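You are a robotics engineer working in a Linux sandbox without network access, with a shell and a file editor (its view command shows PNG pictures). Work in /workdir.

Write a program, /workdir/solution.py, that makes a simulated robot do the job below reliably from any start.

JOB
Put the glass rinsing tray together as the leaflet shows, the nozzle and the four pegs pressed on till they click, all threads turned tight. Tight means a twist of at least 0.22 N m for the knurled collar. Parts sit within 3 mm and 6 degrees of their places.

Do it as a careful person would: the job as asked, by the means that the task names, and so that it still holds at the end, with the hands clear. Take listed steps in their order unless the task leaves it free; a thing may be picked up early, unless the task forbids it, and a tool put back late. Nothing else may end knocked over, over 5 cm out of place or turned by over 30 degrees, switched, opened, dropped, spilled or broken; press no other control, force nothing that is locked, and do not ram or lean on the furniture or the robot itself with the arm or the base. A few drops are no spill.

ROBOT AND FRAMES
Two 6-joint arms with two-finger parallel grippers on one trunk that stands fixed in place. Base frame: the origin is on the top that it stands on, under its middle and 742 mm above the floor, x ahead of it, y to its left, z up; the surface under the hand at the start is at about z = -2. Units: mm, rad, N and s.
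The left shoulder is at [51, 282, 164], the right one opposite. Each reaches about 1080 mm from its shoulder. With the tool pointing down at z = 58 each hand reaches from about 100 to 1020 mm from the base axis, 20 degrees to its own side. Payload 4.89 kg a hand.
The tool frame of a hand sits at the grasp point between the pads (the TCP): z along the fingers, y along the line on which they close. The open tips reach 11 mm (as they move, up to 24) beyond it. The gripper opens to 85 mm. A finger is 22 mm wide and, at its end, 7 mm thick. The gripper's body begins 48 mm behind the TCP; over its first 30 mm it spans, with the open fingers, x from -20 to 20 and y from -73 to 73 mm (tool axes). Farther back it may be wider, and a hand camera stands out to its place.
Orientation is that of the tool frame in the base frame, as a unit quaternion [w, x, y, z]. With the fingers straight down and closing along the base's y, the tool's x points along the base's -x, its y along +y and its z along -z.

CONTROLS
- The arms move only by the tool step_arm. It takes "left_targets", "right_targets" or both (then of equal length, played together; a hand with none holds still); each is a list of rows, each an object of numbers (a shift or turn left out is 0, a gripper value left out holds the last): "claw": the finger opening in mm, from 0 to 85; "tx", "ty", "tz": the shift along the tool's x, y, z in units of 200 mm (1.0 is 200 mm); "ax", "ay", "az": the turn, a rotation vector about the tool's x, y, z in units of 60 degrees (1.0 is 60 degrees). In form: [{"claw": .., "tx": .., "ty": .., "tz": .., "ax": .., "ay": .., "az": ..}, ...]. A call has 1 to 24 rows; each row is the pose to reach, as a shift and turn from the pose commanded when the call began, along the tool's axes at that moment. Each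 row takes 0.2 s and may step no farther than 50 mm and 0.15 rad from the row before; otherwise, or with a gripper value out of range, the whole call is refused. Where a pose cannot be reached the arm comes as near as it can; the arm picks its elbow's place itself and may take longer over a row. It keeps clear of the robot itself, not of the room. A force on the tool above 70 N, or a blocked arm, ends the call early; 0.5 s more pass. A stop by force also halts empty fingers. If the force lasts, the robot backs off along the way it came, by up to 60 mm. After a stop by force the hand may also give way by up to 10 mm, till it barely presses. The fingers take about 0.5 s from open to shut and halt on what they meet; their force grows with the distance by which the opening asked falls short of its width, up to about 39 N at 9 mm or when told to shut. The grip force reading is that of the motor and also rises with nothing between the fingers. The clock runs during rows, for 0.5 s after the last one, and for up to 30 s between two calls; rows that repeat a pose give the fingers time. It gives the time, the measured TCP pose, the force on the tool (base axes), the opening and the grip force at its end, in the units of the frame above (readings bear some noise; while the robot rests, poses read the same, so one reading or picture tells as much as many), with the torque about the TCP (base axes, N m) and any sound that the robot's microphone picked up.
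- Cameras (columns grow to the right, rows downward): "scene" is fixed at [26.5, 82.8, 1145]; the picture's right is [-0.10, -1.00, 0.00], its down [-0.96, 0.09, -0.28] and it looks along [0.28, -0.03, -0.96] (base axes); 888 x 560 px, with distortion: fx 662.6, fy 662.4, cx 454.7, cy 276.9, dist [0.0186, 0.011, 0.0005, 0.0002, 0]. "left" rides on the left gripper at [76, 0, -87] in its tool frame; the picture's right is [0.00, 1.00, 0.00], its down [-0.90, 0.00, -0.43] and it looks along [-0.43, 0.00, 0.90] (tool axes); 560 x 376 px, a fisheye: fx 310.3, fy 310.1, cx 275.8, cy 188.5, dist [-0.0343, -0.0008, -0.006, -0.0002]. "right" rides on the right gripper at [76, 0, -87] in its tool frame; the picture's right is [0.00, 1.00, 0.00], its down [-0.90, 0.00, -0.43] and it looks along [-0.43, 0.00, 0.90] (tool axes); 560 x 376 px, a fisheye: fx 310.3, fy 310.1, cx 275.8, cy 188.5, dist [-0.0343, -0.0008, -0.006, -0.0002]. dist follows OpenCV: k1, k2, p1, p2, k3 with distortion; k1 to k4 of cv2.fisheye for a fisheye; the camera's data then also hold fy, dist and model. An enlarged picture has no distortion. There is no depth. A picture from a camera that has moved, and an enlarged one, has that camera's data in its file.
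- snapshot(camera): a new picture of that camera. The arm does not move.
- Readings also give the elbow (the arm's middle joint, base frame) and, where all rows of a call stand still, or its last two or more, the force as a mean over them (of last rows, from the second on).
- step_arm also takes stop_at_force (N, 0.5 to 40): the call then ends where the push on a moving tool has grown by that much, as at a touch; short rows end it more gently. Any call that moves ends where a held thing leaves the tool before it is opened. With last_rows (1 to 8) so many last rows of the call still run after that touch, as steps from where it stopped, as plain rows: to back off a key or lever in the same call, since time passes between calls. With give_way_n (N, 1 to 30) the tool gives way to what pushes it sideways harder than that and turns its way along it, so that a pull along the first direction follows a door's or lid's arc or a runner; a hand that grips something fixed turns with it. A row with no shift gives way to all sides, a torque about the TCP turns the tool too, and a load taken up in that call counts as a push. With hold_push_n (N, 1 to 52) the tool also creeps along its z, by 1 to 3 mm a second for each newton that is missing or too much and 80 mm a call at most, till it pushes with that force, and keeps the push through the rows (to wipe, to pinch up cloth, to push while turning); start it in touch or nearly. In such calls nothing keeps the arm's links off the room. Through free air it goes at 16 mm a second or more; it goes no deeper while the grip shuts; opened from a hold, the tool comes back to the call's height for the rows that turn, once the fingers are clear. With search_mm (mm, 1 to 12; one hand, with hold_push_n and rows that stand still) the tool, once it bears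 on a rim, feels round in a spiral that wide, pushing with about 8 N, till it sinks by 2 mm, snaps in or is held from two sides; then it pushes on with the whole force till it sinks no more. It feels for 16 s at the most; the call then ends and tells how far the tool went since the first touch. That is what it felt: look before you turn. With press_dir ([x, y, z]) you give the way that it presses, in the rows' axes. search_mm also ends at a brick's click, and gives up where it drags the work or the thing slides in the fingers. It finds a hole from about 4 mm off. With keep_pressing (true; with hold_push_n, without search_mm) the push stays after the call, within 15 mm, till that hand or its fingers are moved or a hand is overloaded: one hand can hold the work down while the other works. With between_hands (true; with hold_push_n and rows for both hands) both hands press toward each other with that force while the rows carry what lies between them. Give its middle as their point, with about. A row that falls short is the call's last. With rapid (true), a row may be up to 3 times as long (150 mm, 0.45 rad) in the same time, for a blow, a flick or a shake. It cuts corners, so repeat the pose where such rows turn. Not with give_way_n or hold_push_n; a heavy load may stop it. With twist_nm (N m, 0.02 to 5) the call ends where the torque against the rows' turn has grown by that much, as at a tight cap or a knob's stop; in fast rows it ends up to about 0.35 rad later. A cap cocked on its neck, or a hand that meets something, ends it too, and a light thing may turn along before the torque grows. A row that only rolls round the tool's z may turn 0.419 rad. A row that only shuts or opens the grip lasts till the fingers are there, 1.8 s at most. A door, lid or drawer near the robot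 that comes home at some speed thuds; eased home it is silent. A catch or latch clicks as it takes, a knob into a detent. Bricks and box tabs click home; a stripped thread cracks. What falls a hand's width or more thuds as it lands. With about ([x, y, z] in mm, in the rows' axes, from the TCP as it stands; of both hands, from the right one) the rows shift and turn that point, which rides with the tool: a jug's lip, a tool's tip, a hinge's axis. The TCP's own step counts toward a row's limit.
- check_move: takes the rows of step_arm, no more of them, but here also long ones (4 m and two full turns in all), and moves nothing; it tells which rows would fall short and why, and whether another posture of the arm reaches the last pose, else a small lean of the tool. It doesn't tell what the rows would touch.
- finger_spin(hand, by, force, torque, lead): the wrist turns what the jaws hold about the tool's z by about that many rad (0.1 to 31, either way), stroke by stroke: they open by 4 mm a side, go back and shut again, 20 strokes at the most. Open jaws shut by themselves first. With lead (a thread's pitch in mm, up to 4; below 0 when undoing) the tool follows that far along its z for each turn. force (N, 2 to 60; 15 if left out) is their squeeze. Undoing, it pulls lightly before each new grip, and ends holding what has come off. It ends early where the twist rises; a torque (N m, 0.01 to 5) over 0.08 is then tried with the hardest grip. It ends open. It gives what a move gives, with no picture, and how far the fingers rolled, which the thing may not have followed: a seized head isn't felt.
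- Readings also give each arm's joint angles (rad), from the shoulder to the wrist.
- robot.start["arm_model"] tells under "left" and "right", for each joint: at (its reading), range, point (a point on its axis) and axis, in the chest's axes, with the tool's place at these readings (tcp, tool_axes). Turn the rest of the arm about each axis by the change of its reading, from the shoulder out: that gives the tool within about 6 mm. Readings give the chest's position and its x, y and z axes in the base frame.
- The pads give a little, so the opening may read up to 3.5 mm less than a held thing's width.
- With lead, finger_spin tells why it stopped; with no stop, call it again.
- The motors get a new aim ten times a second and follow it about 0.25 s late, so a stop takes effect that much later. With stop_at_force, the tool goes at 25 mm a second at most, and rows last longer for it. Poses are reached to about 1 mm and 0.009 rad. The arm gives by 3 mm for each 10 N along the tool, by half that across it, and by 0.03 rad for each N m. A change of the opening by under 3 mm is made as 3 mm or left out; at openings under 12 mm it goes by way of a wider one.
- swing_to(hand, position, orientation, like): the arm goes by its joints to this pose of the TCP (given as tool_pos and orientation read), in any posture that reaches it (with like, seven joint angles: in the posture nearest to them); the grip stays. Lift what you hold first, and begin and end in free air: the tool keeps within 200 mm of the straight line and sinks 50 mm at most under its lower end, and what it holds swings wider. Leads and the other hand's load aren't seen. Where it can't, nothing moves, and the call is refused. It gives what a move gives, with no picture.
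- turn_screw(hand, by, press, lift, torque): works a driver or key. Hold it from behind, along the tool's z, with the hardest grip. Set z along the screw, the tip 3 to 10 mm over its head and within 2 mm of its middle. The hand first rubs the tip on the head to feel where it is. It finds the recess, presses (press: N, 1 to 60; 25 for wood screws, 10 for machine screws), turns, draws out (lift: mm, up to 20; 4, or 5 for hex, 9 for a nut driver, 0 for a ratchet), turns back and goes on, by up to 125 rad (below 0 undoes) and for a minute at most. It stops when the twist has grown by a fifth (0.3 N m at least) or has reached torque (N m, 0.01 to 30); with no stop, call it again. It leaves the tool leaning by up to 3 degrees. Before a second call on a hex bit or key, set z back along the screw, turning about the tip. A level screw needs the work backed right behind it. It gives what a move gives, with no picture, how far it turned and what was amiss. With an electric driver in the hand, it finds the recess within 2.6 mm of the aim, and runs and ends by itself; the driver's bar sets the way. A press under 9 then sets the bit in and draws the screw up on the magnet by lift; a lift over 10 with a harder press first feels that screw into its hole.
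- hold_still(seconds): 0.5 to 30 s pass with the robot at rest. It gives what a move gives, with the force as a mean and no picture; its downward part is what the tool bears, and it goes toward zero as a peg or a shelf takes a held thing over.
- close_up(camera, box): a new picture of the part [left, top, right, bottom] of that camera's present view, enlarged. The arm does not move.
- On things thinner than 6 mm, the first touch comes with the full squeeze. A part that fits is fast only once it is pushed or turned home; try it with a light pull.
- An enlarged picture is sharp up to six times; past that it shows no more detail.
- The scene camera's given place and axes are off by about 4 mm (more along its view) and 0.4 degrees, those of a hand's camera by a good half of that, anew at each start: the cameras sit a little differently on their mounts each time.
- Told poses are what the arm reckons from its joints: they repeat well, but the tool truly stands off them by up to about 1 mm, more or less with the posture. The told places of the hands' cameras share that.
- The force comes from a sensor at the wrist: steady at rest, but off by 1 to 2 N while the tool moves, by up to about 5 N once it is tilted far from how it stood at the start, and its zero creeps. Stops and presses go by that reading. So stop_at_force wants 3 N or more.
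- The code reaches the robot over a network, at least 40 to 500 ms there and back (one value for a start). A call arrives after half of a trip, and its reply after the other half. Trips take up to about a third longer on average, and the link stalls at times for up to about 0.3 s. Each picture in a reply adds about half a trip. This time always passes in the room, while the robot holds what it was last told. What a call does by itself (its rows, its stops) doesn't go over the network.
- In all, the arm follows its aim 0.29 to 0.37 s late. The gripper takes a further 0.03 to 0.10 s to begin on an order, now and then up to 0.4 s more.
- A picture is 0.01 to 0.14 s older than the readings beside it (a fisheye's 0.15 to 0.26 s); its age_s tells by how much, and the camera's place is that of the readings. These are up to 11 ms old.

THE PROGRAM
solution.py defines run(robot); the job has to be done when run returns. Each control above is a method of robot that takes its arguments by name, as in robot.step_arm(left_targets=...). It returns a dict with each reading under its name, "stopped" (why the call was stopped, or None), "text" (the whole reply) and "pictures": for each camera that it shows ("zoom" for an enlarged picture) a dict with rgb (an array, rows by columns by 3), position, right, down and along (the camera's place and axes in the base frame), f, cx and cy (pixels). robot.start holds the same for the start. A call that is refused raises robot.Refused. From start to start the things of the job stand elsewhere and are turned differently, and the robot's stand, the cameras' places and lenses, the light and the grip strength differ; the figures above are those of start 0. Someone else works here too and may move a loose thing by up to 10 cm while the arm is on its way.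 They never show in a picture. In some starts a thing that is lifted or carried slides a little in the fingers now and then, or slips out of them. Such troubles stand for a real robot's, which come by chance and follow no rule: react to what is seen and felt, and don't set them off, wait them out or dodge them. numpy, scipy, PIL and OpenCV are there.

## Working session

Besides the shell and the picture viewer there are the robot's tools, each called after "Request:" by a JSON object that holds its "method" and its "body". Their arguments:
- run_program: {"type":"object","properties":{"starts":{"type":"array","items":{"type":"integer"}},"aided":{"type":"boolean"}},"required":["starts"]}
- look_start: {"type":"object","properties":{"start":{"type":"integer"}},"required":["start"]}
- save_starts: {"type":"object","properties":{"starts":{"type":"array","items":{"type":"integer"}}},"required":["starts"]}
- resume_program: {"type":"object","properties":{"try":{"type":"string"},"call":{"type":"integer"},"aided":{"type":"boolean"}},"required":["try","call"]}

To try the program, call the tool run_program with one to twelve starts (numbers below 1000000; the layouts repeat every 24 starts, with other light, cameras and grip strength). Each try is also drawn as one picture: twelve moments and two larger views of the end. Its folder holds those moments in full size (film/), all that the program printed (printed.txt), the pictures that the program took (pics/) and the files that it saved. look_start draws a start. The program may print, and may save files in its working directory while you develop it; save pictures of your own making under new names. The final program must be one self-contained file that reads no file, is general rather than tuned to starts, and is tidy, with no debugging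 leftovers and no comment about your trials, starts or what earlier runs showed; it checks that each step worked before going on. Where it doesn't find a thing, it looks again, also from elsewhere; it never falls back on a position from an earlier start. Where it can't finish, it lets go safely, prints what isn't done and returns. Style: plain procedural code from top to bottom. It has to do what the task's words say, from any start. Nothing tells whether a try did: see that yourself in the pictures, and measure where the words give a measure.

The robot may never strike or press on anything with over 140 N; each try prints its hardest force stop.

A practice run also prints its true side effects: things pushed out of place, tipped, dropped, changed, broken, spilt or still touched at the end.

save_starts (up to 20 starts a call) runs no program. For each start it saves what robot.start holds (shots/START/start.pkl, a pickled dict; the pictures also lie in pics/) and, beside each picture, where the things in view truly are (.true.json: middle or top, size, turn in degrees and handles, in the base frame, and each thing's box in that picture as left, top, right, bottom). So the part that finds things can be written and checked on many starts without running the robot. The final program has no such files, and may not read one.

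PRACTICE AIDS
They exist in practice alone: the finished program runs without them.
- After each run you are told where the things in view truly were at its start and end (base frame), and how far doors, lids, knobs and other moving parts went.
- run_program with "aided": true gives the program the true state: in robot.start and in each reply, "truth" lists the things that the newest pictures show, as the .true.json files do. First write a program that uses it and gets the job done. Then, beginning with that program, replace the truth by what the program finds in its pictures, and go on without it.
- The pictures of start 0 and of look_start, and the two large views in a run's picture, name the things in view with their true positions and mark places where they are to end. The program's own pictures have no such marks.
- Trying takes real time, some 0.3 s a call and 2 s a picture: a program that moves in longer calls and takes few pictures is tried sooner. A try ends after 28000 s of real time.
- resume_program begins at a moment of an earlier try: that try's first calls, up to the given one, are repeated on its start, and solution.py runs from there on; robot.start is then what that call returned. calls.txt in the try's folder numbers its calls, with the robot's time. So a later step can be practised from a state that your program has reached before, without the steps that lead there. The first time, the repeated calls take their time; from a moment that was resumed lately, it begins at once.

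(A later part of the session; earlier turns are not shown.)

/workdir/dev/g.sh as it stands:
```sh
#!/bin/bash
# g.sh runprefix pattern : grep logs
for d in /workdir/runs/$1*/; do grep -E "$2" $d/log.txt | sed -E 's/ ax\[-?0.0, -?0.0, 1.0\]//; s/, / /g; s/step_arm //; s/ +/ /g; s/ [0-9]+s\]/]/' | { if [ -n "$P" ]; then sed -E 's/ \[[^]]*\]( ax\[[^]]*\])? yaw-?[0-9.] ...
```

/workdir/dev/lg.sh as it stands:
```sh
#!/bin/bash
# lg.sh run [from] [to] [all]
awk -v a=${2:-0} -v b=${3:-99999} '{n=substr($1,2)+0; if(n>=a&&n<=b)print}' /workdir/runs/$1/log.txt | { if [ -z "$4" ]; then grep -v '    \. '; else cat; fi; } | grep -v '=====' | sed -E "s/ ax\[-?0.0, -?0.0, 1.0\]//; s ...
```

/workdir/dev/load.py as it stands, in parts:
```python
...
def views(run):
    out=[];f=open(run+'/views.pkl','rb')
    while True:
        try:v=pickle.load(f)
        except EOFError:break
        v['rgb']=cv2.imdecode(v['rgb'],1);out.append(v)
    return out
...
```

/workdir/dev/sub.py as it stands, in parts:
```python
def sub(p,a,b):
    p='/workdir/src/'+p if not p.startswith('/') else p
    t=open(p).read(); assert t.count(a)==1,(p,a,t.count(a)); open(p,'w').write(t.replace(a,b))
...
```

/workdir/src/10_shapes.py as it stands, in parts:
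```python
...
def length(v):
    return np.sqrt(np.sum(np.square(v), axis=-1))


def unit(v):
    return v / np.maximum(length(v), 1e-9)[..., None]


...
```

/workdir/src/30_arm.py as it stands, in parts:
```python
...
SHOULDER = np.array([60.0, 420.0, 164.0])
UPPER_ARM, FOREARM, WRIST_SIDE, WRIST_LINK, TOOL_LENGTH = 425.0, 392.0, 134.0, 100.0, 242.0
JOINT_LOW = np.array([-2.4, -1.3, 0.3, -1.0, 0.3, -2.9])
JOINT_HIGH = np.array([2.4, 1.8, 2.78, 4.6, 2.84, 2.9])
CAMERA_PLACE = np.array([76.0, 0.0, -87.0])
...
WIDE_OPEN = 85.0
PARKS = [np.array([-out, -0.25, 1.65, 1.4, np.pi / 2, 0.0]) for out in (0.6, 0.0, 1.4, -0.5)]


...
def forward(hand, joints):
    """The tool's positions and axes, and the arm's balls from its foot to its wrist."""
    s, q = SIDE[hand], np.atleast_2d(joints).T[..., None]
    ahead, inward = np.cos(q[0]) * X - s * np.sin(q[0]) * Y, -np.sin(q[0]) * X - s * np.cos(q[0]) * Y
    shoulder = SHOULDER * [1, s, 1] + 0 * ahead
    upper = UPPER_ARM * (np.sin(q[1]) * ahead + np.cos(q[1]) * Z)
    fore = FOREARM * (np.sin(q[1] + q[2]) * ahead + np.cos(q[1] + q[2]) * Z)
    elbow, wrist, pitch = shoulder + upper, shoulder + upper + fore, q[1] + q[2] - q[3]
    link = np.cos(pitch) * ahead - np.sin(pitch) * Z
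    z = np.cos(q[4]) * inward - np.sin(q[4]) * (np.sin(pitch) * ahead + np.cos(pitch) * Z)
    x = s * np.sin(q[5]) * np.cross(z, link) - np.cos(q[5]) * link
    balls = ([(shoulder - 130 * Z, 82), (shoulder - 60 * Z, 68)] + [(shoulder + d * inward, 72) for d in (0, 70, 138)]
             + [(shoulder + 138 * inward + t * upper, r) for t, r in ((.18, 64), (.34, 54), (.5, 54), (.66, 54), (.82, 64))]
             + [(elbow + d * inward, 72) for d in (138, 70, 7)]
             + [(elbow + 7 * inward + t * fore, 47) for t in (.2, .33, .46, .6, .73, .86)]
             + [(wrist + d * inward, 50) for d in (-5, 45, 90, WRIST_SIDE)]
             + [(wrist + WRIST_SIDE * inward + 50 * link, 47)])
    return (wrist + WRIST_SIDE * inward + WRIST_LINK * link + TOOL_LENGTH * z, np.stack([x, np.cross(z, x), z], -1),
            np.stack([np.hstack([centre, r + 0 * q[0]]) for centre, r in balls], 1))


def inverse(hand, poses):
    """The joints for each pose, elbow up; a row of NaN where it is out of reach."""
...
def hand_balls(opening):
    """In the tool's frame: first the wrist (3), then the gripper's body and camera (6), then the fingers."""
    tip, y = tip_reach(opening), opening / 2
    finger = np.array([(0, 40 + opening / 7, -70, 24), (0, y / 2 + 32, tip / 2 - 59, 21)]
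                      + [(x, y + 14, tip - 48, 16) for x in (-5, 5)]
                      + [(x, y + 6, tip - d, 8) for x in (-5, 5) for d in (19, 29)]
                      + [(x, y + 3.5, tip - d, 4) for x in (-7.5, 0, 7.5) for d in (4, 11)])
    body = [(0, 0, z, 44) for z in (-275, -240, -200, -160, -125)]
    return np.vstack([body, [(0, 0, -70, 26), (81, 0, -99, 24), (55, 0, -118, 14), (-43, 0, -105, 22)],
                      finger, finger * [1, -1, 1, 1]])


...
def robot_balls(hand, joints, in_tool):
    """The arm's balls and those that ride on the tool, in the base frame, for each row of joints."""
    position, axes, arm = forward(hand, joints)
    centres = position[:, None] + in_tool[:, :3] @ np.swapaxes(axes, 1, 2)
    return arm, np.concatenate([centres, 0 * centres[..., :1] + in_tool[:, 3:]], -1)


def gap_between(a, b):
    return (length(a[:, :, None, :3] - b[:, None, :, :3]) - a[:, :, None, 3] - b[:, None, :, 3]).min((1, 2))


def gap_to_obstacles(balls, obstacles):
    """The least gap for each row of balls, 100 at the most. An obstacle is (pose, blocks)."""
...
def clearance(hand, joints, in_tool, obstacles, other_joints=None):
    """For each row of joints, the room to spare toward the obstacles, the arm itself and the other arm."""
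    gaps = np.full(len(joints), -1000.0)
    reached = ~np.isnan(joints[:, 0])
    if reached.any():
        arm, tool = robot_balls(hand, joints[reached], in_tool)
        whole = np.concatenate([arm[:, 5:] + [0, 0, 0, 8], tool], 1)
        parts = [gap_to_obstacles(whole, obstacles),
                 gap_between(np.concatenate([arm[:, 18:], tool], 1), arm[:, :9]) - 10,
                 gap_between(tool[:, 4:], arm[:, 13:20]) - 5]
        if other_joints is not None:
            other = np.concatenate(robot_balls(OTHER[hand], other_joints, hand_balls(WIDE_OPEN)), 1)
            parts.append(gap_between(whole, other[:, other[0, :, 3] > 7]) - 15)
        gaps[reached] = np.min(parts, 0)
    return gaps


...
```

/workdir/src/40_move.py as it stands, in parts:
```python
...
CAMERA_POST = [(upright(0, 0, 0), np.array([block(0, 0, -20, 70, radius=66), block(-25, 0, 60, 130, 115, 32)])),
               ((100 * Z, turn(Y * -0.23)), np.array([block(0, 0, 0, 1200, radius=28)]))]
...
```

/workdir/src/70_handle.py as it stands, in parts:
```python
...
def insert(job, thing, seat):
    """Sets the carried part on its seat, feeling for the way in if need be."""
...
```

View /workdir/start0/pics/000_scene.png

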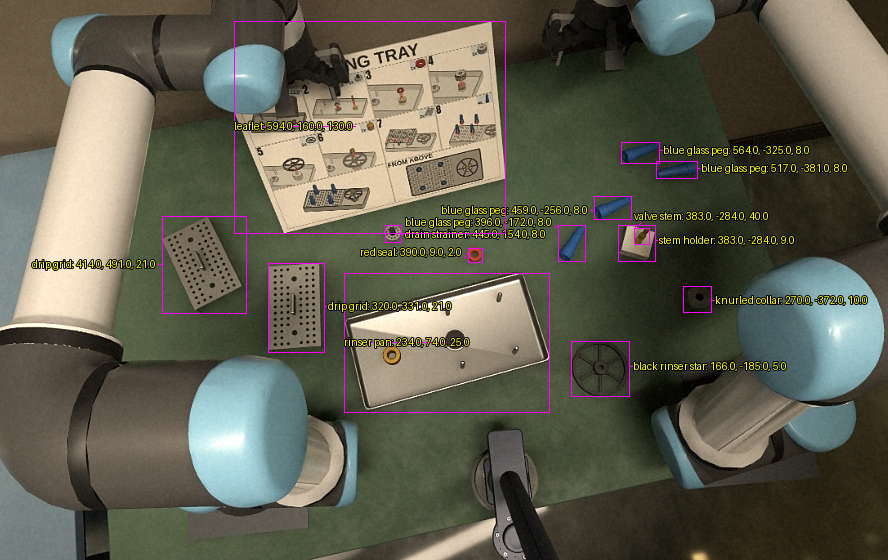

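```bash
cd /workdir && cat dev/load.py dev/sub.py; cat > dev/probe.py <<'E'
import pickle,re,sys
sys.path.insert(0,'/workdir/dev')
exec(open('/workdir/dev/load.py').read())
out=pickle.load(open('/workdir/runs/019_start6/probe.pkl','rb'))
from collections import Counter
C=Counter()
for what,rest,op,oj,W,text in out:
    m=re.findall(r'row (\d+): ([^;\n]*)',text)
    C[(what,m[0][1] if m else text[:60])]+=1
for k,v in C.items(): print(k,v)
print(out[0][5])
E
python3 dev/probe.py
```

```text
import glob,sys,pickle,json
sys.path.insert(0,'/workdir/dev')
for _f in sorted(glob.glob('/workdir/src/[0-8]*.py')):
    exec(compile(open(_f).read(),_f,'exec'))
def draw(view,sc=1,g=0.6):
    im=(255*(view['rgb'][:,:,::-1]/255.)**g).astype(np.uint8)
    im=cv2.resize(im,None,fx=sc,fy=sc,interpolation=cv2.INTER_CUBIC)
    if 'last' in view:
        px,n,o,f,_=view['last']
        for p,a,b in zip(px,o,f):
            cv2.circle(im,tuple((((p+.5)*sc-.5)*16).astype(int).tolist()),20,(0,255,0) if b and abs(a)<1 else ((0,255,255) if b else (255,0,255)),-1,cv2.LINE_AA,4)
    return im
def tile(ims,cols):
    h=max(i.shape[0] for i in ims); w=max(i.shape[1] for i in ims)
    M=np.zeros((-(-len(ims)//cols)*h,cols*w,3),np.uint8)
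    for k,i in enumerate(ims):
        r,c=divmod(k,cols); M[r*h:r*h+i.shape[0],c*w:c*w+i.shape[1]]=i
    return M
def views(run):
    out=[];f=open(run+'/views.pkl','rb')
    while True:
        try:v=pickle.load(f)
        except EOFError:break
        v['rgb']=cv2.imdecode(v['rgb'],1);out.append(v)
    return out
def log(*a): 
    if VERBOSE: print(' '.join(_fmt(x) for x in a))
VERBOSE=False
NAMES={'rinser pan':'pan','drain strainer':'strainer','valve stem':'stem','red seal':'seal','black rinser star':'star','drip grid':'grid','knurled collar':'collar','spray nozzle':'nozzle','blue glass peg':'peg','stem holder':'holder','leaflet':'leaflet'}
def truths(V):
    out={}
    for v in V:
        for t in v['truth'] or []:
            out[(t['name'],tuple(np.round(np.array(t['centre'])/6)))]=t
    res=[]
    for t in out.values():
        if not any(r['name']==t['name'] and length(np.array(r['centre'])-t['centre'])<8 for r in res): res.append(t)
    return res
def survey_run(s): return glob.glob(f'/workdir/runs/00[89]_start{s}')[0]
def true_pose(t,flip=False):
    k=NAMES[t['name']]
    if k=='peg':
        a=np.radians(t['yaw']+(90 if flip else -90));R=turn(Z*a)@turn(Y*np.radians(t['tilt']))
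        return np.array(t['centre'])-35.5*R[:,2],R
    return upright(*t['centre'][:2],t['foot_top_z'][0],np.radians(t['yaw']))
def sub(p,a,b):
    p='/workdir/src/'+p if not p.startswith('/') else p
    t=open(p).read(); assert t.count(a)==1,(p,a,t.count(a)); open(p,'w').write(t.replace(a,b))
def between(p,a,b,new):
    p='/workdir/src/'+p if not p.startswith('/') else p
    t=open(p).read(); i=t.index(a); j=t.index(b,i+1) if b else len(t); open(p,'w').write(t[:i]+new+t[j:])
('post', "the arm would meet the robot's body") 58
('post', 'joint 6 at its end (1 is at the shoulder)') 14
('post', 'the arm would meet the other arm') 6
('post', 'every row is in reach') 31
('post', 'joint 3 at its end (1 is at the shoulder)') 1
('own', "the arm would meet the robot's body") 102
('own', 'joint 6 at its end (1 is at the shoulder)') 5
('own', 'every row is in reach') 3
('other', 'the arm would meet the other arm') 46
('other', 'every row is in reach') 17
('other', 'joint 6 at its end (1 is at the shoulder)') 18
('other', 'joint 3 at its end (1 is at the shoulder)') 1
('other', "the arm would meet the robot's body") 8
right hand would fall short: row 19, 20 (row 19: the arm would meet the robot's body; short by 4.0 mm and 0.0 rad; no clear posture reaches the last pose from here)
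```

```bash
cd /workdir && cat > dev/probe.py <<'E'
import pickle,re,sys
sys.path.insert(0,'/workdir/dev')
exec(open('/workdir/dev/load.py').read())
out=pickle.load(open('/workdir/runs/019_start6/probe.pkl','rb'))
def comps(pose,oj,op):
    J=inverse('right',[pose])
    if np.isnan(J[0,0]): return None
    arm,tool=robot_balls('right',J,hand_balls(op))
    al=np.concatenate([arm,tool],1)[0]
    post=np.array([gap_to_obstacles(b[None,None],CAMERA_POST)[0] for b in al])
    def pair(a,b):
        d=length(a[:,None,:3]-b[None,:,:3])-a[:,None,3]-b[None,:,3]
        i,j=np.unravel_index(d.argmin(),d.shape);return d.min(),i,j
    own=pair(al[18:],al[:9]);ot=pair(al,np.concatenate(robot_balls('left',oj,hand_balls(85)),1)[0])
    fo=pair(tool[0,4:],al[13:20])
    return (post.min(),post.argmin(),0),(own[0],own[1]+18,own[2]),ot,(fo[0],fo[1]+28,fo[2]+13),al
if __name__=='__main__':
  rows=[]
  for what,rest,op,oj,W,text in out:
    m=re.findall(r'row (\d+): ([^;\n]*); short by ([\d.]+) mm',text)
    if m and 'meet' in m[0][1] and int(m[0][0])>7:
        n=int(m[0][0])-1;s=float(m[0][2])
        p=(W[n][0]+unit(W[n-1][0]-W[n][0])*s,W[n][1])
        c=comps(p,oj,op)
        if c is None: continue
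        k=int(np.argmin([x[0] for x in c[:4]])) if 'body' in m[0][1] else 2
        rows.append((k,c[k][1],c[k][2],round(c[k][0]),s,np.round(c[4][c[k][1]][:3]).tolist()))
  from itertools import groupby
  for k,g in groupby(sorted(rows),key=lambda r:r[:3]):
    g=list(g);print(['post','own','other','fore'][k[0]],int(k[1]),int(k[2]),[r[3] for r in g], [r[5] for r in g] if k[0]==0 else '')
E
python3 dev/probe.py
```

```text
post 28 0 [-49, -35, -30, -29, -28, -26] [[85.0, -15.0, 123.0], [99.0, -18.0, 107.0], [95.0, -40.0, 139.0], [82.0, -32.0, 145.0], [97.0, 15.0, 145.0], [100.0, 30.0, 145.0]]
post 29 0 [-38, -21] [[75.0, -20.0, 87.0], [71.0, 37.0, 120.0]]
post 30 0 [-42, -27, -23, -18] [[49.0, 14.0, 91.0], [40.0, 29.0, 91.0], [74.0, 33.0, 119.0], [13.0, -22.0, 161.0]]
post 32 0 [-18] [[94.0, -17.0, 125.0]]
post 33 0 [-45, -45, -42, -34, -27] [[48.0, -11.0, 108.0], [69.0, 1.0, 87.0], [64.0, 2.0, 78.0], [72.0, -22.0, 87.0], [79.0, -29.0, 78.0]]
post 34 0 [-37, -36, -35] [[50.0, -16.0, 96.0], [73.0, -17.0, 89.0], [76.0, -9.0, 89.0]]
post 35 0 [-33, -17, -15] [[50.0, -12.0, 113.0], [31.0, -31.0, 113.0], [63.0, -24.0, 41.0]]
post 36 0 [-24, -11] [[61.0, 24.0, 76.0], [87.0, 37.0, 71.0]]
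post 38 0 [-39] [[45.0, 0.0, 91.0]]
post 39 0 [-33] [[54.0, -7.0, 88.0]]
post 41 0 [-28] [[38.0, -19.0, 13.0]]
post 45 0 [-27, -26] [[42.0, 12.0, 13.0], [40.0, 18.0, 16.0]]
post 47 0 [-51, -40, -33, -33, -22] [[63.0, 2.0, 90.0], [74.0, -8.0, 88.0], [80.0, 1.0, 69.0], [63.0, 5.0, 69.0], [71.0, -3.0, 58.0]]
post 48 0 [-44] [[60.0, -9.0, 98.0]]
post 49 0 [-25] [[81.0, -17.0, 76.0]]
post 50 0 [-32, -14] [[60.0, -13.0, 76.0], [57.0, -37.0, 44.0]]
post 51 0 [-34] [[64.0, -1.0, 87.0]]
post 59 0 [-24, -12] [[40.0, 22.0, 16.0], [48.0, -33.0, 43.0]]
own 19 0 [40] 
own 22 5 [26, 26, 26, 27, 27, 27, 27, 27, 27, 27, 27, 27, 27, 27, 27, 27, 27, 27, 28, 28, 28, 28, 28, 28, 28, 28, 28, 28, 28, 28, 28, 28, 28, 28, 28, 28, 28, 28, 28, 28, 29, 29, 29, 29, 29, 29, 29, 29] 
own 24 6 [18, 29, 37] 
own 30 3 [-14, -5, 2, 3, 7, 9] 
own 30 4 [4, 4, 4, 4, 6, 7, 8, 8, 8, 8, 9, 9, 9, 12, 12] 
own 33 3 [11] 
own 33 4 [17] 
own 41 0 [27] 
own 45 0 [2, 18, 24, 28, 28] 
own 47 3 [15, 22] 
own 47 4 [11, 17, 20] 
own 53 4 [19] 
own 55 0 [4, 5, 6, 22] 
own 59 0 [0, 22, 28] 
other 18 59 [17, 21] 
other 22 5 [-3, 2, 4, 4, 6, 7, 8] 
other 22 6 [-19] 
other 24 4 [11] 
other 24 5 [5, 16] 
other 24 41 [-4, -2] 
other 26 3 [6] 
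other 27 3 [0] 
other 27 4 [3, 4, 6, 6, 7, 12] 
other 28 4 [12, 13] 
other 30 1 [9] 
other 30 3 [-3] 
other 30 4 [0, 1, 3, 4, 4, 5, 5, 5, 6, 7, 7, 8, 8, 8, 8, 9, 10, 10] 
other 32 4 [11, 14] 
other 33 3 [21] 
other 33 4 [9, 10, 15, 16] 
other 34 0 [19, 25] 
other 41 0 [1, 18] 
other 45 0 [19] 
other 47 4 [15] 
other 59 0 [19] 
```

```bash
cd /workdir && cat > /tmp/p2.py <<'E'
__name__='x'
exec(open('/workdir/dev/probe.py').read())
np.set_printoptions(suppress=True,precision=2,linewidth=200)
Q=[];free=[]
for what,rest,op,oj,W,text in out:
    m=re.findall(r'row (\d+): ([^;\n]*); short by ([\d.]+) mm',text)
    if m and 'meet' in m[0][1] and int(m[0][0])>7:
        n=int(m[0][0])-1;s=float(m[0][2])
        p=(W[n][0]+unit(W[n-1][0]-W[n][0])*s,W[n][1])
        c=comps(p,oj,op)
        if c is None: print('nan',what);continue
        k=int(np.argmin([x[0] for x in c[:4]])) if 'body' in m[0][1] else 2
        J=inverse('right',[p])[0]
        if k==1 and c[1][1:]==(22,5): Q.append(J[2])
        elif k==1 and c[1][1] in(19,24): print(c[1],J,c[3])
        elif k in(1,2) and c[k][2]==0: print(k,np.array(c[k]),c[4][c[k][1]]-np.r_[SHOULDER*[1,-1 if k==1 else 1,0],0])
    elif m and 'meet' in m[0][1]:
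        n=int(m[0][0])-1;c=comps(W[n],oj,op);print('early',m[0],inverse('right',[W[n]])[0],c and np.array(c[:4]).tolist())
print(np.min(Q),np.max(Q))
E
python3 /tmp/p2.py
```

```text
nan post
1 [26.75 41.    0.  ] [ 73.96 -69.88  82.58   4.  ]
nan post
nan post
nan post
nan post
early ('7', "the arm would meet the robot's body", '30.0') [ 1.01  0.35  2.65  3.12  2.36 -1.75] [[42.00572642321502, 25.0, 0.0], [72.55397809051473, 22.0, 5.0], [273.1098789799454, 24.0, 5.0], [46.918676829678844, 28.0, 19.0]]
nan own
nan own
1 [22.15 55.    0.  ] [ 89.53 -55.31   9.07   4.  ]
nan own
(np.float64(37.461906147224624), np.int64(24), np.int64(6)) [-1.32  0.67  2.75  4.18  1.84 -2.87] (np.float64(86.9027644747606), np.int64(28), np.int64(18))
nan own
1 [27.95 45.    0.  ] [ 90.68 -44.91  86.38   4.  ]
nan own
1 [21.73 59.    0.  ] [82.76 67.84 46.38  4.  ]
1 [-0.36 59.    0.  ] [83.44  7.88 16.38  4.  ]
1 [27.69 59.    0.  ] [60.67 82.97 82.58  4.  ]
nan own
nan own
nan own
nan own
nan own
(np.float64(28.592358306683778), np.int64(24), np.int64(6)) [ 0.69  0.69  2.75  4.24  1.51 -0.06] (np.float64(111.06900402326204), np.int64(28), np.int64(18))
1 [27.79 45.    0.  ] [ 67.49 -75.16  86.38   4.  ]
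1 [ 2.44 45.    0.  ] [86.42 -6.59 16.38  4.  ]
nan own
nan own
1 [23.73 45.    0.  ] [109.01   2.07  46.38   4.  ]
1 [ 6.17 55.    0.  ] [87.66 18.77 12.58  4.  ]
nan own
nan own
1 [17.81 45.    0.  ] [80.45 44.09 82.58  4.  ]
1 [ 4.62 55.    0.  ] [79.98 36.83 12.58  4.  ]
nan own
nan own
(np.float64(17.996235597468768), np.int64(24), np.int64(6)) [0.37 0.71 2.77 4.28 1.68 0.1 ] (np.float64(96.3450252270105), np.int64(28), np.int64(18))
nan own
(np.float64(39.6690486535594), np.int64(19), np.int64(0)) [0.48 0.78 2.73 4.05 0.68 2.23] (np.float64(158.38298388204205), np.int64(28), np.int64(18))
1 [ 4.1 55.   0. ] [86.89 10.47 12.58  4.  ]
2 [18.54 45.    0.  ] [ 86.18 -27.49  86.38   4.  ]
2 [ 1.42 41.    0.  ] [ 60.58 -59.28  12.58   4.  ]
2 [18.64 34.    0.  ] [100.12 -68.07  45.83  21.  ]
2 [19.31 59.    0.  ] [ 78.02 -70.54  39.07   4.  ]
early ('7', 'the arm would meet the other arm', '79.0') [ 0.74  0.47  1.73  1.64  0.97 -2.41] [[100.0, 0.0, 0.0], [267.4967134807282, 18.0, 8.0], [48.21365635373361, 22.0, 55.0], [153.80649643178347, 28.0, 19.0]]
2 [17.57 41.    0.  ] [ 92.41 -46.49  39.07   4.  ]
2 [25.06 34.    0.  ] [  54.76 -110.71   67.81   21.  ]
2.7708365084928164 2.779124847223952
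```

```bash
cd /workdir && P=1 W=220 dev/g.sh 018 'TROUBLE|would meet|plan peg|plan grid|plan seal' | head -90
```

```text
1 [178 v50] plan seal 3.52 right [-0.6 -0.25 1.65 1.4 1.57 0.0]
1 [410 v82] plan grid 5.77 right [-0.0 -0.25 1.65 1.4 1.57 0.0]
1 [410 v82] plan grid 3.55 left [-0.6 -0.25 1.65 1.4 1.57 0.0]
1 [441 v89] plan grid 5.79 right [-0.0 -0.25 1.65 1.4 1.57 0.0]
1 [473 v96] plan peg 4.07 right [-0.6 -0.25 1.65 1.4 1.57 0.0]
1 [473 v96] plan peg inf
1 [473 v96] plan peg 5.48 right [-0.6 -0.25 1.65 1.4 1.57 0.0]
1 [473 v96] plan peg 4.89 right [-0.6 -0.25 1.65 1.4 1.57 0.0]
1 [508 v103] TROUBLE peg the peg is not on its seat
1 [588 v128] TROUBLE peg the peg was not found
1 [668 v153] plan peg inf
1 [668 v153] plan peg inf
1 [668 v153] plan peg 6.0 right [-0.6 -0.25 1.65 1.4 1.57 0.0]
1 [668 v153] plan peg 6.24 right [-0.6 -0.25 1.65 1.4 1.57 0.0]
1 [718 v162] plan peg inf
1 [718 v162] plan peg inf
1 [718 v162] plan peg 5.01 right [-0.6 -0.25 1.65 1.4 1.57 0.0]
1 [765 v171] plan peg inf
1 [765 v171] plan peg inf
1 [765 v171] plan peg inf
1 [765 v171] plan peg inf
1 [765 v171] TROUBLE peg no hand can bring the peg
1 [767 v171] plan peg inf
1 [767 v171] plan peg inf
1 [767 v171] plan peg inf
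1 [767 v171] plan peg inf
1 [767 v171] TROUBLE peg no hand can bring the peg
1 [769 v171] plan peg inf
1 [769 v171] plan peg inf
1 [769 v171] plan peg inf
1 [769 v171] plan peg inf
1 [769 v171] TROUBLE peg no hand can bring the peg
12 [178 v50] plan seal 3.3 right [-0.6 -0.25 1.65 1.4 1.57 0.0]
12 [411 v82] plan grid 15.38 right [0.5 -0.25 1.65 1.4 1.57 0.0]
12 [411 v82] plan grid 3.26 left [-0.6 -0.25 1.65 1.4 1.57 0.0]
12 [427 v85] TROUBLE grid the arm stopped on its way: stopped in row 5 (left hand): the held thing left the tool; the commanded pose is now the measured one
12 [433 v86] plan grid 16.23 right [0.5 -0.25 1.65 1.4 1.57 0.0]
12 [433 v86] plan grid 3.49 left [-0.6 -0.25 1.65 1.4 1.57 0.0]
12 [465 v93] plan grid 15.51 right [0.5 -0.25 1.65 1.4 1.57 0.0]
12 [479 v95] TROUBLE grid there is no clear way for the arm
12 [481 v95] TROUBLE grid there is no clear way for the arm
12 [483 v95] TROUBLE grid there is no clear way for the arm
12 [484 v95] ! None | left hand out of reach approached as far as the arm can: row 9 (row 9: the arm would meet the other arm; short by 40.0 mm and 0.105 rad)
19 [176 v50] plan seal 3.51 right [-0.6 -0.25 1.65 1.4 1.57 0.0]
19 [411 v82] plan grid 3.47 right [-0.6 -0.25 1.65 1.4 1.57 0.0]
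19 [411 v82] plan grid 4.89 left [-0.6 -0.25 1.65 1.4 1.57 0.0]
19 [453 v91] plan grid 4.84 left [-0.6 -0.25 1.65 1.4 1.57 0.0]
19 [485 v98] plan peg 3.44 right [-0.6 -0.25 1.65 1.4 1.57 0.0]
19 [485 v98] plan peg 4.03 right [-0.6 -0.25 1.65 1.4 1.57 0.0]
19 [485 v98] plan peg inf
19 [485 v98] plan peg 4.02 right [-0.6 -0.25 1.65 1.4 1.57 0.0]
19 [536 v107] plan peg 4.28 right [-0.6 -0.25 1.65 1.4 1.57 0.0]
19 [536 v107] plan peg inf
19 [536 v107] plan peg 4.27 right [-0.6 -0.25 1.65 1.4 1.57 0.0]
19 [583 v116] plan peg 4.19 right [-0.6 -0.25 1.65 1.4 1.57 0.0]
19 [583 v116] plan peg inf
19 [631 v125] plan peg inf
19 [631 v125] plan peg 7.78 right [-0.6 -0.25 1.65 1.4 1.57 0.0]
19 [652 v128] plan peg 3.47 right [-0.6 -0.25 1.65 1.4 1.57 0.0]
5 [177 v50] plan seal 3.14 left [-0.6 -0.25 1.65 1.4 1.57 0.0]
5 [194 v54] TROUBLE seal the seal is not in the fingers
5 [203 v56] plan seal 10.86 left [0.5 -0.25 1.65 1.4 1.57 0.0]
5 [212 v58] TROUBLE seal there is no clear way for the arm
5 [214 v58] plan seal 10.7 right [-0.6 -0.25 1.65 1.4 1.57 0.0]
5 [232 v62] TROUBLE seal the seal is not in the fingers
6 [178 v50] plan seal 6.78 right [-0.6 -0.25 1.65 1.4 1.57 0.0]
6 [409 v82] plan grid 3.52 left [-0.6 -0.25 1.65 1.4 1.57 0.0]
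6 [409 v82] plan grid 3.49 left [-0.6 -0.25 1.65 1.4 1.57 0.0]
6 [440 v89] plan grid 3.58 left [-0.6 -0.25 1.65 1.4 1.57 0.0]
6 [472 v96] plan peg 4.8 right [-0.6 -0.25 1.65 1.4 1.57 0.0]
6 [472 v96] plan peg 9.26 left [-0.0 -0.25 1.65 1.4 1.57 0.0]
6 [472 v96] plan peg 4.07 right [-0.6 -0.25 1.65 1.4 1.57 0.0]
6 [472 v96] plan peg 4.02 right [-0.6 -0.25 1.65 1.4 1.57 0.0]
6 [505 v103] plan peg 4.75 right [-0.6 -0.25 1.65 1.4 1.57 0.0]
6 [505 v103] plan peg 10.34 left [-0.0 -0.25 1.65 1.4 1.57 0.0]
6 [505 v103] plan peg 4.04 right [-0.6 -0.25 1.65 1.4 1.57 0.0]
6 [519 v106] ! None | right hand out of reach approached as far as the arm can: row 6 (row 6: the arm would meet the robot's body; short by 3.0 mm and 0.0 rad)
6 [521 v106] TROUBLE peg the peg is not in the fingers
6 [526 v107] plan peg 5.4 right [-0.6 -0.25 1.65 1.4 1.57 0.0]
6 [526 v107] plan peg 11.0 left [-0.0 -0.25 1.65 1.4 1.57 0.0]
6 [526 v107] plan peg 4.26 right [-0.6 -0.25 1.65 1.4 1.57 0.0]
6 [539 v110] ! None | right hand out of reach approached as far as the arm can: row 4 (row 4: the arm would meet the robot's body; short by 3.0 mm and 0.0 rad)
6 [541 v110] TROUBLE peg the peg is not in the fingers
6 [547 v111] plan peg 6.11 right [-0.0 -0.25 1.65 1.4 1.57 0.0]
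6 [547 v111] plan peg 12.15 left [-0.0 -0.25 1.65 1.4 1.57 0.0]
6 [547 v111] plan peg 4.37 right [-0.6 -0.25 1.65 1.4 1.57 0.0]
6 [560 v114] ! None | right hand out of reach approached as far as the arm can: row 4 (row 4: the arm would meet the robot's body; short by 4.0 mm and 0.0 rad)
6 [562 v114] TROUBLE peg the peg is not in the fingers
9 [178 v50] plan seal 7.33 right [-0.6 -0.25 1.65 1.4 1.57 0.0]
9 [421 v82] plan grid 3.5 left [-0.6 -0.25 1.65 1.4 1.57 0.0]
```

```bash
cd /workdir && cat dev/plan_test.py; ls /tmp/job*.pkl | wc -l; nproc; free -g
```

```text
exec(open('/workdir/dev/load.py').read())
import time
from multiprocessing import Pool
cv2.setNumThreads(1)
STEPS=[('stem',(96,0,13),34),('strainer',(-15,0,11),55),('seal',(96,0,34),86),('collar',(96,0,22),86),('star',(96,0,61),86),('nozzle',(96,0,75),86),('grid',(-108,0,12),55),('grid',(-15,0,12),55)]+[('peg',(x,y,40),55) for x,y in POSTS]
def make_job(s):
    import os
    f=f'/tmp/job{s}.pkl'
    if os.path.exists(f): return pickle.load(open(f,'rb'))
    V=views(survey_run(s));T=truths(V);V=V[:22]
    job=dict(table=[t for t in T if t['name']=='rinser pan'][0]['foot_top_z'][0],now={},table_tint={h:table_tint([v for v in V if v['hand']==h]) for h in SIDE})
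    job['things']=[dict(kind=k,pose=None,hand=None,hold=None,seat=None,base=None) for k in KINDS]
    first(job,'stem').update(base='holder',seat=upright(0,0,6))
    measure_room(job,V);recognise(job,V)
    assert not missing(job)
    for t in job['things']:
        if t['kind']!='stem':
            z=(middle_of('peg',t['pose'])[2]-10.1) if t['kind']=='peg' else t['pose'][0][2]
            set_pose(job,t,shifted(t['pose'],Z*(job['table']-z)))
    pickle.dump(job,open(f,'wb'));return job
def one(s):
    job=make_job(s);t0=time.time()
    w=job['room'][0][0]
    out='%d w%.0f,%.0f'%(s,w[0][0],np.degrees(heading(w[1][:,0])))
    for k,p,top in STEPS:
        seats=[upright(*p,y) for y in {'grid':YAWS[::12],'star':YAWS[::4]}.get(k,YAWS)]
        P=[compose(first(job,'pan')['pose'],q) for q in seats]
        d=lambda pl:'%s%.0f/%.0f/%.0f'%(pl['hand'][0],[tuple(q) for q in PARKS].index(tuple(pl['other'])),np.degrees(np.arctan2(pl['grasp'][1][2,0],-pl['grasp'][1][2,2])),pl['cost']) if 'hand' in pl else 'NONE'
        free=[t for t in job['things'] if t['kind']==k and t['base']!='pan']
        pl,t=min([(plan_transfer(job,t,P,top+15-p[2],0),t) for t in free],key=lambda a:a[0]['cost'])
        if pl['cost']>(7 if k=='peg' else 20):
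            R=[]
            for t in free:
                H=handy_places(job,t);R.append((plan_transfer(job,t,H,40,0),t,H))
            p2,t,H=min(R,key=lambda a:a[0]['cost'])
            out+=' [%s]'%d(p2)
            if 'hand' in p2:
                t['pose']=H[p2['place']];pl=plan_transfer(job,t,P,top+15-p[2],0)
        out+=' %s:'%k[:3]+d(pl)
        t.update(base='pan',seat=seats[0]);set_pose(job,first(job,'pan'),first(job,'pan')['pose'])
    return out+' %.0fs'%(time.time()-t0)
if __name__=='__main__':
    for r in Pool(2).map(one,[int(a) for a in sys.argv[1:]] or range(24,48)): print(r)
24
2
               total        used        free      shared  buff/cache   available
Mem:               3           0           3           0           0           3
Swap:              0           0           0
```

```bash
cd /workdir && W=260 dev/lg.sh 018_start6 514 521 a; grep -n "^519\|^ *519" runs/018_start6/calls.txt | cut -c1-600; ls runs/018_start6; W=220 dev/lg.sh 018_start5 177 235
```

```text
[514 v105] . right 20 [258.5 -104.6 96.0] F [2.4 3.5 1.0] w 41.9 0.1
[515 v105] . right 3 [244.3 -120.2 51.2] F [1.8 3.5 0.6] w 41.9 0.2
[517 v106] confirm peg [315.17 -107.79 5.09] ax[-0.98 -0.184 -0.075] yaw10.6 0.73 moved [-0.3 -0.15 0.0] ERR [-0.6 -0.3 0.4] tilt 94 yaw -80.0
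[518 v106] . right 1 [251.2 -119.7 44.9] F [2.0 3.2 0.8] w 41.9 0.0
[519 v106] . right 10 g8 [270.1 -116.5 30.2] F [2.2 3.2 1.0] w 41.9 0.0
[519 v106] ! None | right hand out of reach approached as far as the arm can: row 6 (row 6: the arm would meet the robot's body; short by 3.0 mm and 0.0 rad)
[520 v106] . right 3 [270.0 -116.5 30.3] F [2.0 3.2 1.0] w 12.1 0.1
[521 v106] . right 5 [270.3 -116.6 80.8] F [2.0 3.0 0.1] w 12.1 0.1
[521 v106] TROUBLE peg the peg is not in the fingers
519:519 835.8 s step_arm
calls.txt
film
film.png
job_115.pkl
job_147.pkl
job_178.pkl
job_236.pkl
job_324.pkl
job_334.pkl
job_365.pkl
job_409.pkl
job_440.pkl
job_472.pkl
job_505.pkl
job_521.pkl
job_541.pkl
job_562.pkl
log.txt
pics
printed.txt
solution.py
views.pkl
[177 v50] confirm strainer [244.03 52.8 3.8] yaw-30.3 0.95 moved [0.5 -0.49 0.0] ERR [0.0 -0.2 0.3] tilt 0 yaw -46.0
[177 v50] BUILT strainer [243.53 53.29 3.8] yaw-15.3 ERR [-0.5 0.3 0.3] tilt 0 yaw -46.0
[177 v50] plan seal 3.14 left [-0.6 -0.25 1.65 1.4 1.57 0.0] [-0.0 0.0 25.51] ax[0.0 0.0 -1.0] yaw120.0
[181 v51] confirm pan [258.04 49.23 -8.2] yaw-15.3 0.9 moved [0.04 -0.11 -0.0] ERR [0.0 0.2 0.3] tilt 0 yaw -15.0
[184 v52] confirm seal [169.0 -107.99 -8.3] yaw0.0 0.94 moved [-0.33 -0.05 0.0] ERR [-0.0 1.0 -0.1] tilt 0 yaw 139.0
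[188 v53] confirm seal [169.28 -108.49 -8.3] yaw0.0 0.8 moved [0.28 -0.5 0.0] ERR [0.3 0.5 -0.1] tilt 0 yaw 139.0
[194 v54] TROUBLE seal the seal is not in the fingers
[203 v56] found seal [86.9 -60.32 -8.3] yaw0.0 0.96 ERR [-0.1 0.7 -0.1] tilt 0 yaw 130.0
[203 v56] plan seal 10.86 left [0.5 -0.25 1.65 1.4 1.57 0.0] [2.38 -8.89 26.25] ax[-0.183 0.683 -0.707] yaw105.0
[208 v57] confirm pan [257.97 49.52 -8.31] yaw-15.3 0.88 moved [-0.07 0.29 -0.11] ERR [-0.0 0.5 0.2] tilt 0 yaw -15.0
[211 v58] confirm seal [87.09 -60.95 -8.3] yaw0.0 0.94 moved [0.2 -0.63 0.0] ERR [0.1 0.1 -0.1] tilt 0 yaw 130.0
[212 v58] TROUBLE seal there is no clear way for the arm
[214 v58] plan seal 10.7 right [-0.6 -0.25 1.65 1.4 1.57 0.0] [6.5 -6.5 26.25] ax[-0.5 0.5 -0.707] yaw135.0
[219 v59] confirm pan [258.28 49.62 -8.01] yaw-15.1 0.85 moved [0.31 0.11 0.3] ERR [0.3 0.6 0.5] tilt 0 yaw -15.0
[222 v60] confirm seal [86.93 -60.64 -8.3] yaw0.0 0.94 moved [-0.17 0.31 0.0] ERR [-0.1 0.4 -0.1] tilt 0 yaw 130.0
[226 v61] confirm seal [87.17 -60.69 -8.3] yaw0.0 0.69 moved [0.24 -0.05 0.0] ERR [0.2 0.3 -0.1] tilt 0 yaw 130.0
[230 v61] ! stopped in row 5 (right hand): the held thing left the tool | 
[232 v62] TROUBLE seal the seal is not in the fingers
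```

```bash
cd /workdir && cat > /tmp/p3.py <<'E'
__name__='x'
exec(open('/workdir/dev/probe.py').read())
np.set_printoptions(suppress=True,precision=2,linewidth=200)
V=views('/workdir/runs/018_start6')
for i in (105,109,113):
    tool=V[i]['screens'][0][0]
    p=(np.array([270.1,-116.5,30.2]),tool[1])
    c=comps(p,PARKS[0],42);print(tool[0],inverse('right',[p]),np.array(c[:4]).tolist())
print(c[4][17:33])
E
python3 /tmp/p3.py
```

```text
[ 244.3 -120.2   51.3] [[ 0.98  0.71  2.73  4.16  2.18 -2.58]] [[72.1782759242472, 26.0, 0.0], [43.34196418469563, 22.0, 5.0], [230.94299633980023, 10.0, 10.0], [57.51629316162638, 28.0, 18.0]]
[ 245.  -121.7   51.9] [[ 0.97  0.72  2.74  4.2   2.16 -2.6 ]] [[75.01430117125707, 26.0, 0.0], [41.29047288631756, 19.0, 1.0], [229.1229980303939, 10.0, 10.0], [57.21201095953029, 28.0, 18.0]]
[ 244.  -121.7   51.5] [[ 0.97  0.71  2.74  4.19  2.16 -2.6 ]] [[74.69797995898865, 26.0, 0.0], [41.33257998675708, 22.0, 5.0], [230.53292581533293, 10.0, 10.0], [58.02188414132908, 28.0, 18.0]]
[[ 163.22 -258.47  212.59   47.  ]
 [ 154.45 -271.15  164.02   47.  ]
 [ 154.87 -291.64  111.71   50.  ]
 [ 113.75 -263.19  111.71   50.  ]
 [  76.74 -237.59  111.71   50.  ]
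 [  40.55 -212.56  111.71   50.  ]
 [  61.58 -182.17  145.39   47.  ]
 [  57.03 -156.59  199.37   44.  ]
 [  84.15 -151.48  177.84   44.  ]
 [ 115.14 -145.65  153.24   44.  ]
 [ 146.13 -139.82  128.63   44.  ]
 [ 173.25 -134.72  107.1    44.  ]
 [ 215.86 -126.7    73.26   26.  ]
 [ 242.31 -121.45  154.96   24.  ]
 [ 211.89 -127.26  146.15   14.  ]
 [ 162.78 -136.84   60.89   22.  ]]
```

```bash
cd /workdir && cat > /tmp/e.py <<'E'
exec(open('/workdir/dev/sub.py').read())
sub('30_arm.py',"""JOINT_LOW = np.array([-2.4, -1.3, 0.3, -1.0, 0.3, -2.9])
JOINT_HIGH = np.array([2.4, 1.8, 2.78, 4.6, 2.84, 2.9])""","""JOINT_LOW = np.array([-2.9, -1.3, 0.3, -1.0, 0.3, -2.9])
JOINT_HIGH = np.array([2.9, 1.8, 2.74, 4.6, 2.84, 2.9])""")
sub('30_arm.py',"""PARKS = [np.array([-out, -0.25, 1.65, 1.4, np.pi / 2, 0.0]) for out in (0.6, 0.0, 1.4, -0.5)]
""","""# Postures for the idle arm; the later ones turn its shoulder away from things that lie by its foot.
PARKS = [np.array([swing, -0.25, bend, bend - 0.25, np.pi / 2, 0.0])
         for swing, bend in ((-0.6, 1.65), (0.0, 1.65), (-1.4, 1.65), (0.8, 0.9), (1.6, 0.9), (2.3, 0.9))]
""")
sub('30_arm.py',"[(shoulder - 130 * Z, 82), (shoulder - 60 * Z, 68)]","[(shoulder - 130 * Z, 70), (shoulder - 90 * Z, 90)]")
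sub('30_arm.py',"body = [(0, 0, z, 44) for","body = [(0, 0, z, 39) for")
sub('30_arm.py',"""                 gap_between(np.concatenate([arm[:, 18:], tool], 1), arm[:, :9]) - 10,""","""                 gap_between(whole[:, 13:], arm[:, :9]) - 19,""")
sub('30_arm.py',"other[0, :, 3] > 7]) - 15)","other[0, :, 3] > 7]) - 19)")
E
python3 /tmp/e.py; cat > /tmp/p2.py <<'E'
__name__='x'
exec(open('/workdir/dev/probe.py').read())
np.set_printoptions(suppress=True,precision=0,linewidth=200)
R={}
for what,rest,op,oj,W,text in out:
    m=re.findall(r'row (\d+): ([^;\n]*); short by ([\d.]+) mm',text)
    if m and 'meet' in m[0][1] and int(m[0][0])>7:
        n=int(m[0][0])-1;s=float(m[0][2])
        p=(W[n][0]+unit(W[n-1][0]-W[n][0])*s,W[n][1])
        c=clearance('right',inverse('right',[p]),hand_balls(op),CAMERA_POST,oj)[0]
        if c>-900:R.setdefault(what,[]).append(c)
for k in R: print(k,np.sort(R[k]))
V=views('/workdir/runs/018_start6')
print(clearance('right',inverse('right',[(np.array([270.1,-116.5,30.2]),V[105]['screens'][0][0][1])]),hand_balls(op),CAMERA_POST,PARKS[0]))
E
python3 /tmp/p2.py
```

```text
post [-51. -45. -45. -44. -44. -42. -42. -40. -39. -38. -37. -36. -35. -34. -34. -33. -33. -33. -33. -32. -30. -30. -28. -27. -27. -27. -26. -26. -25. -24. -24. -23. -23. -22. -21. -21. -18. -18. -17.
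 -15. -15. -14. -12. -12. -11. -11.  -9.  -8.  -4.   2.]
own [-24. -21. -16. -15. -15. -13. -13. -13. -12. -12. -11. -11. -11. -11. -11. -11. -11. -10. -10. -10. -10. -10. -10.  -9.  -9.  -7.  -6.  -6.  -6.  -2.  -2.  -2.  -1.   0.]
other [-46. -30. -25. -23. -23. -23. -22. -22. -21. -20. -19. -19. -18. -18. -17. -16. -15. -15. -14. -14. -13. -12. -12. -11. -11. -11. -11. -11. -11. -10. -10. -10. -10.  -9.  -9.  -9.  -8.  -8.  -8.
  -8.  -8.  -7.  -7.  -6.  -5.  -5.  -4.  -4.  -3.  -3.  -3.  -1.   3.]
[-0.]
```

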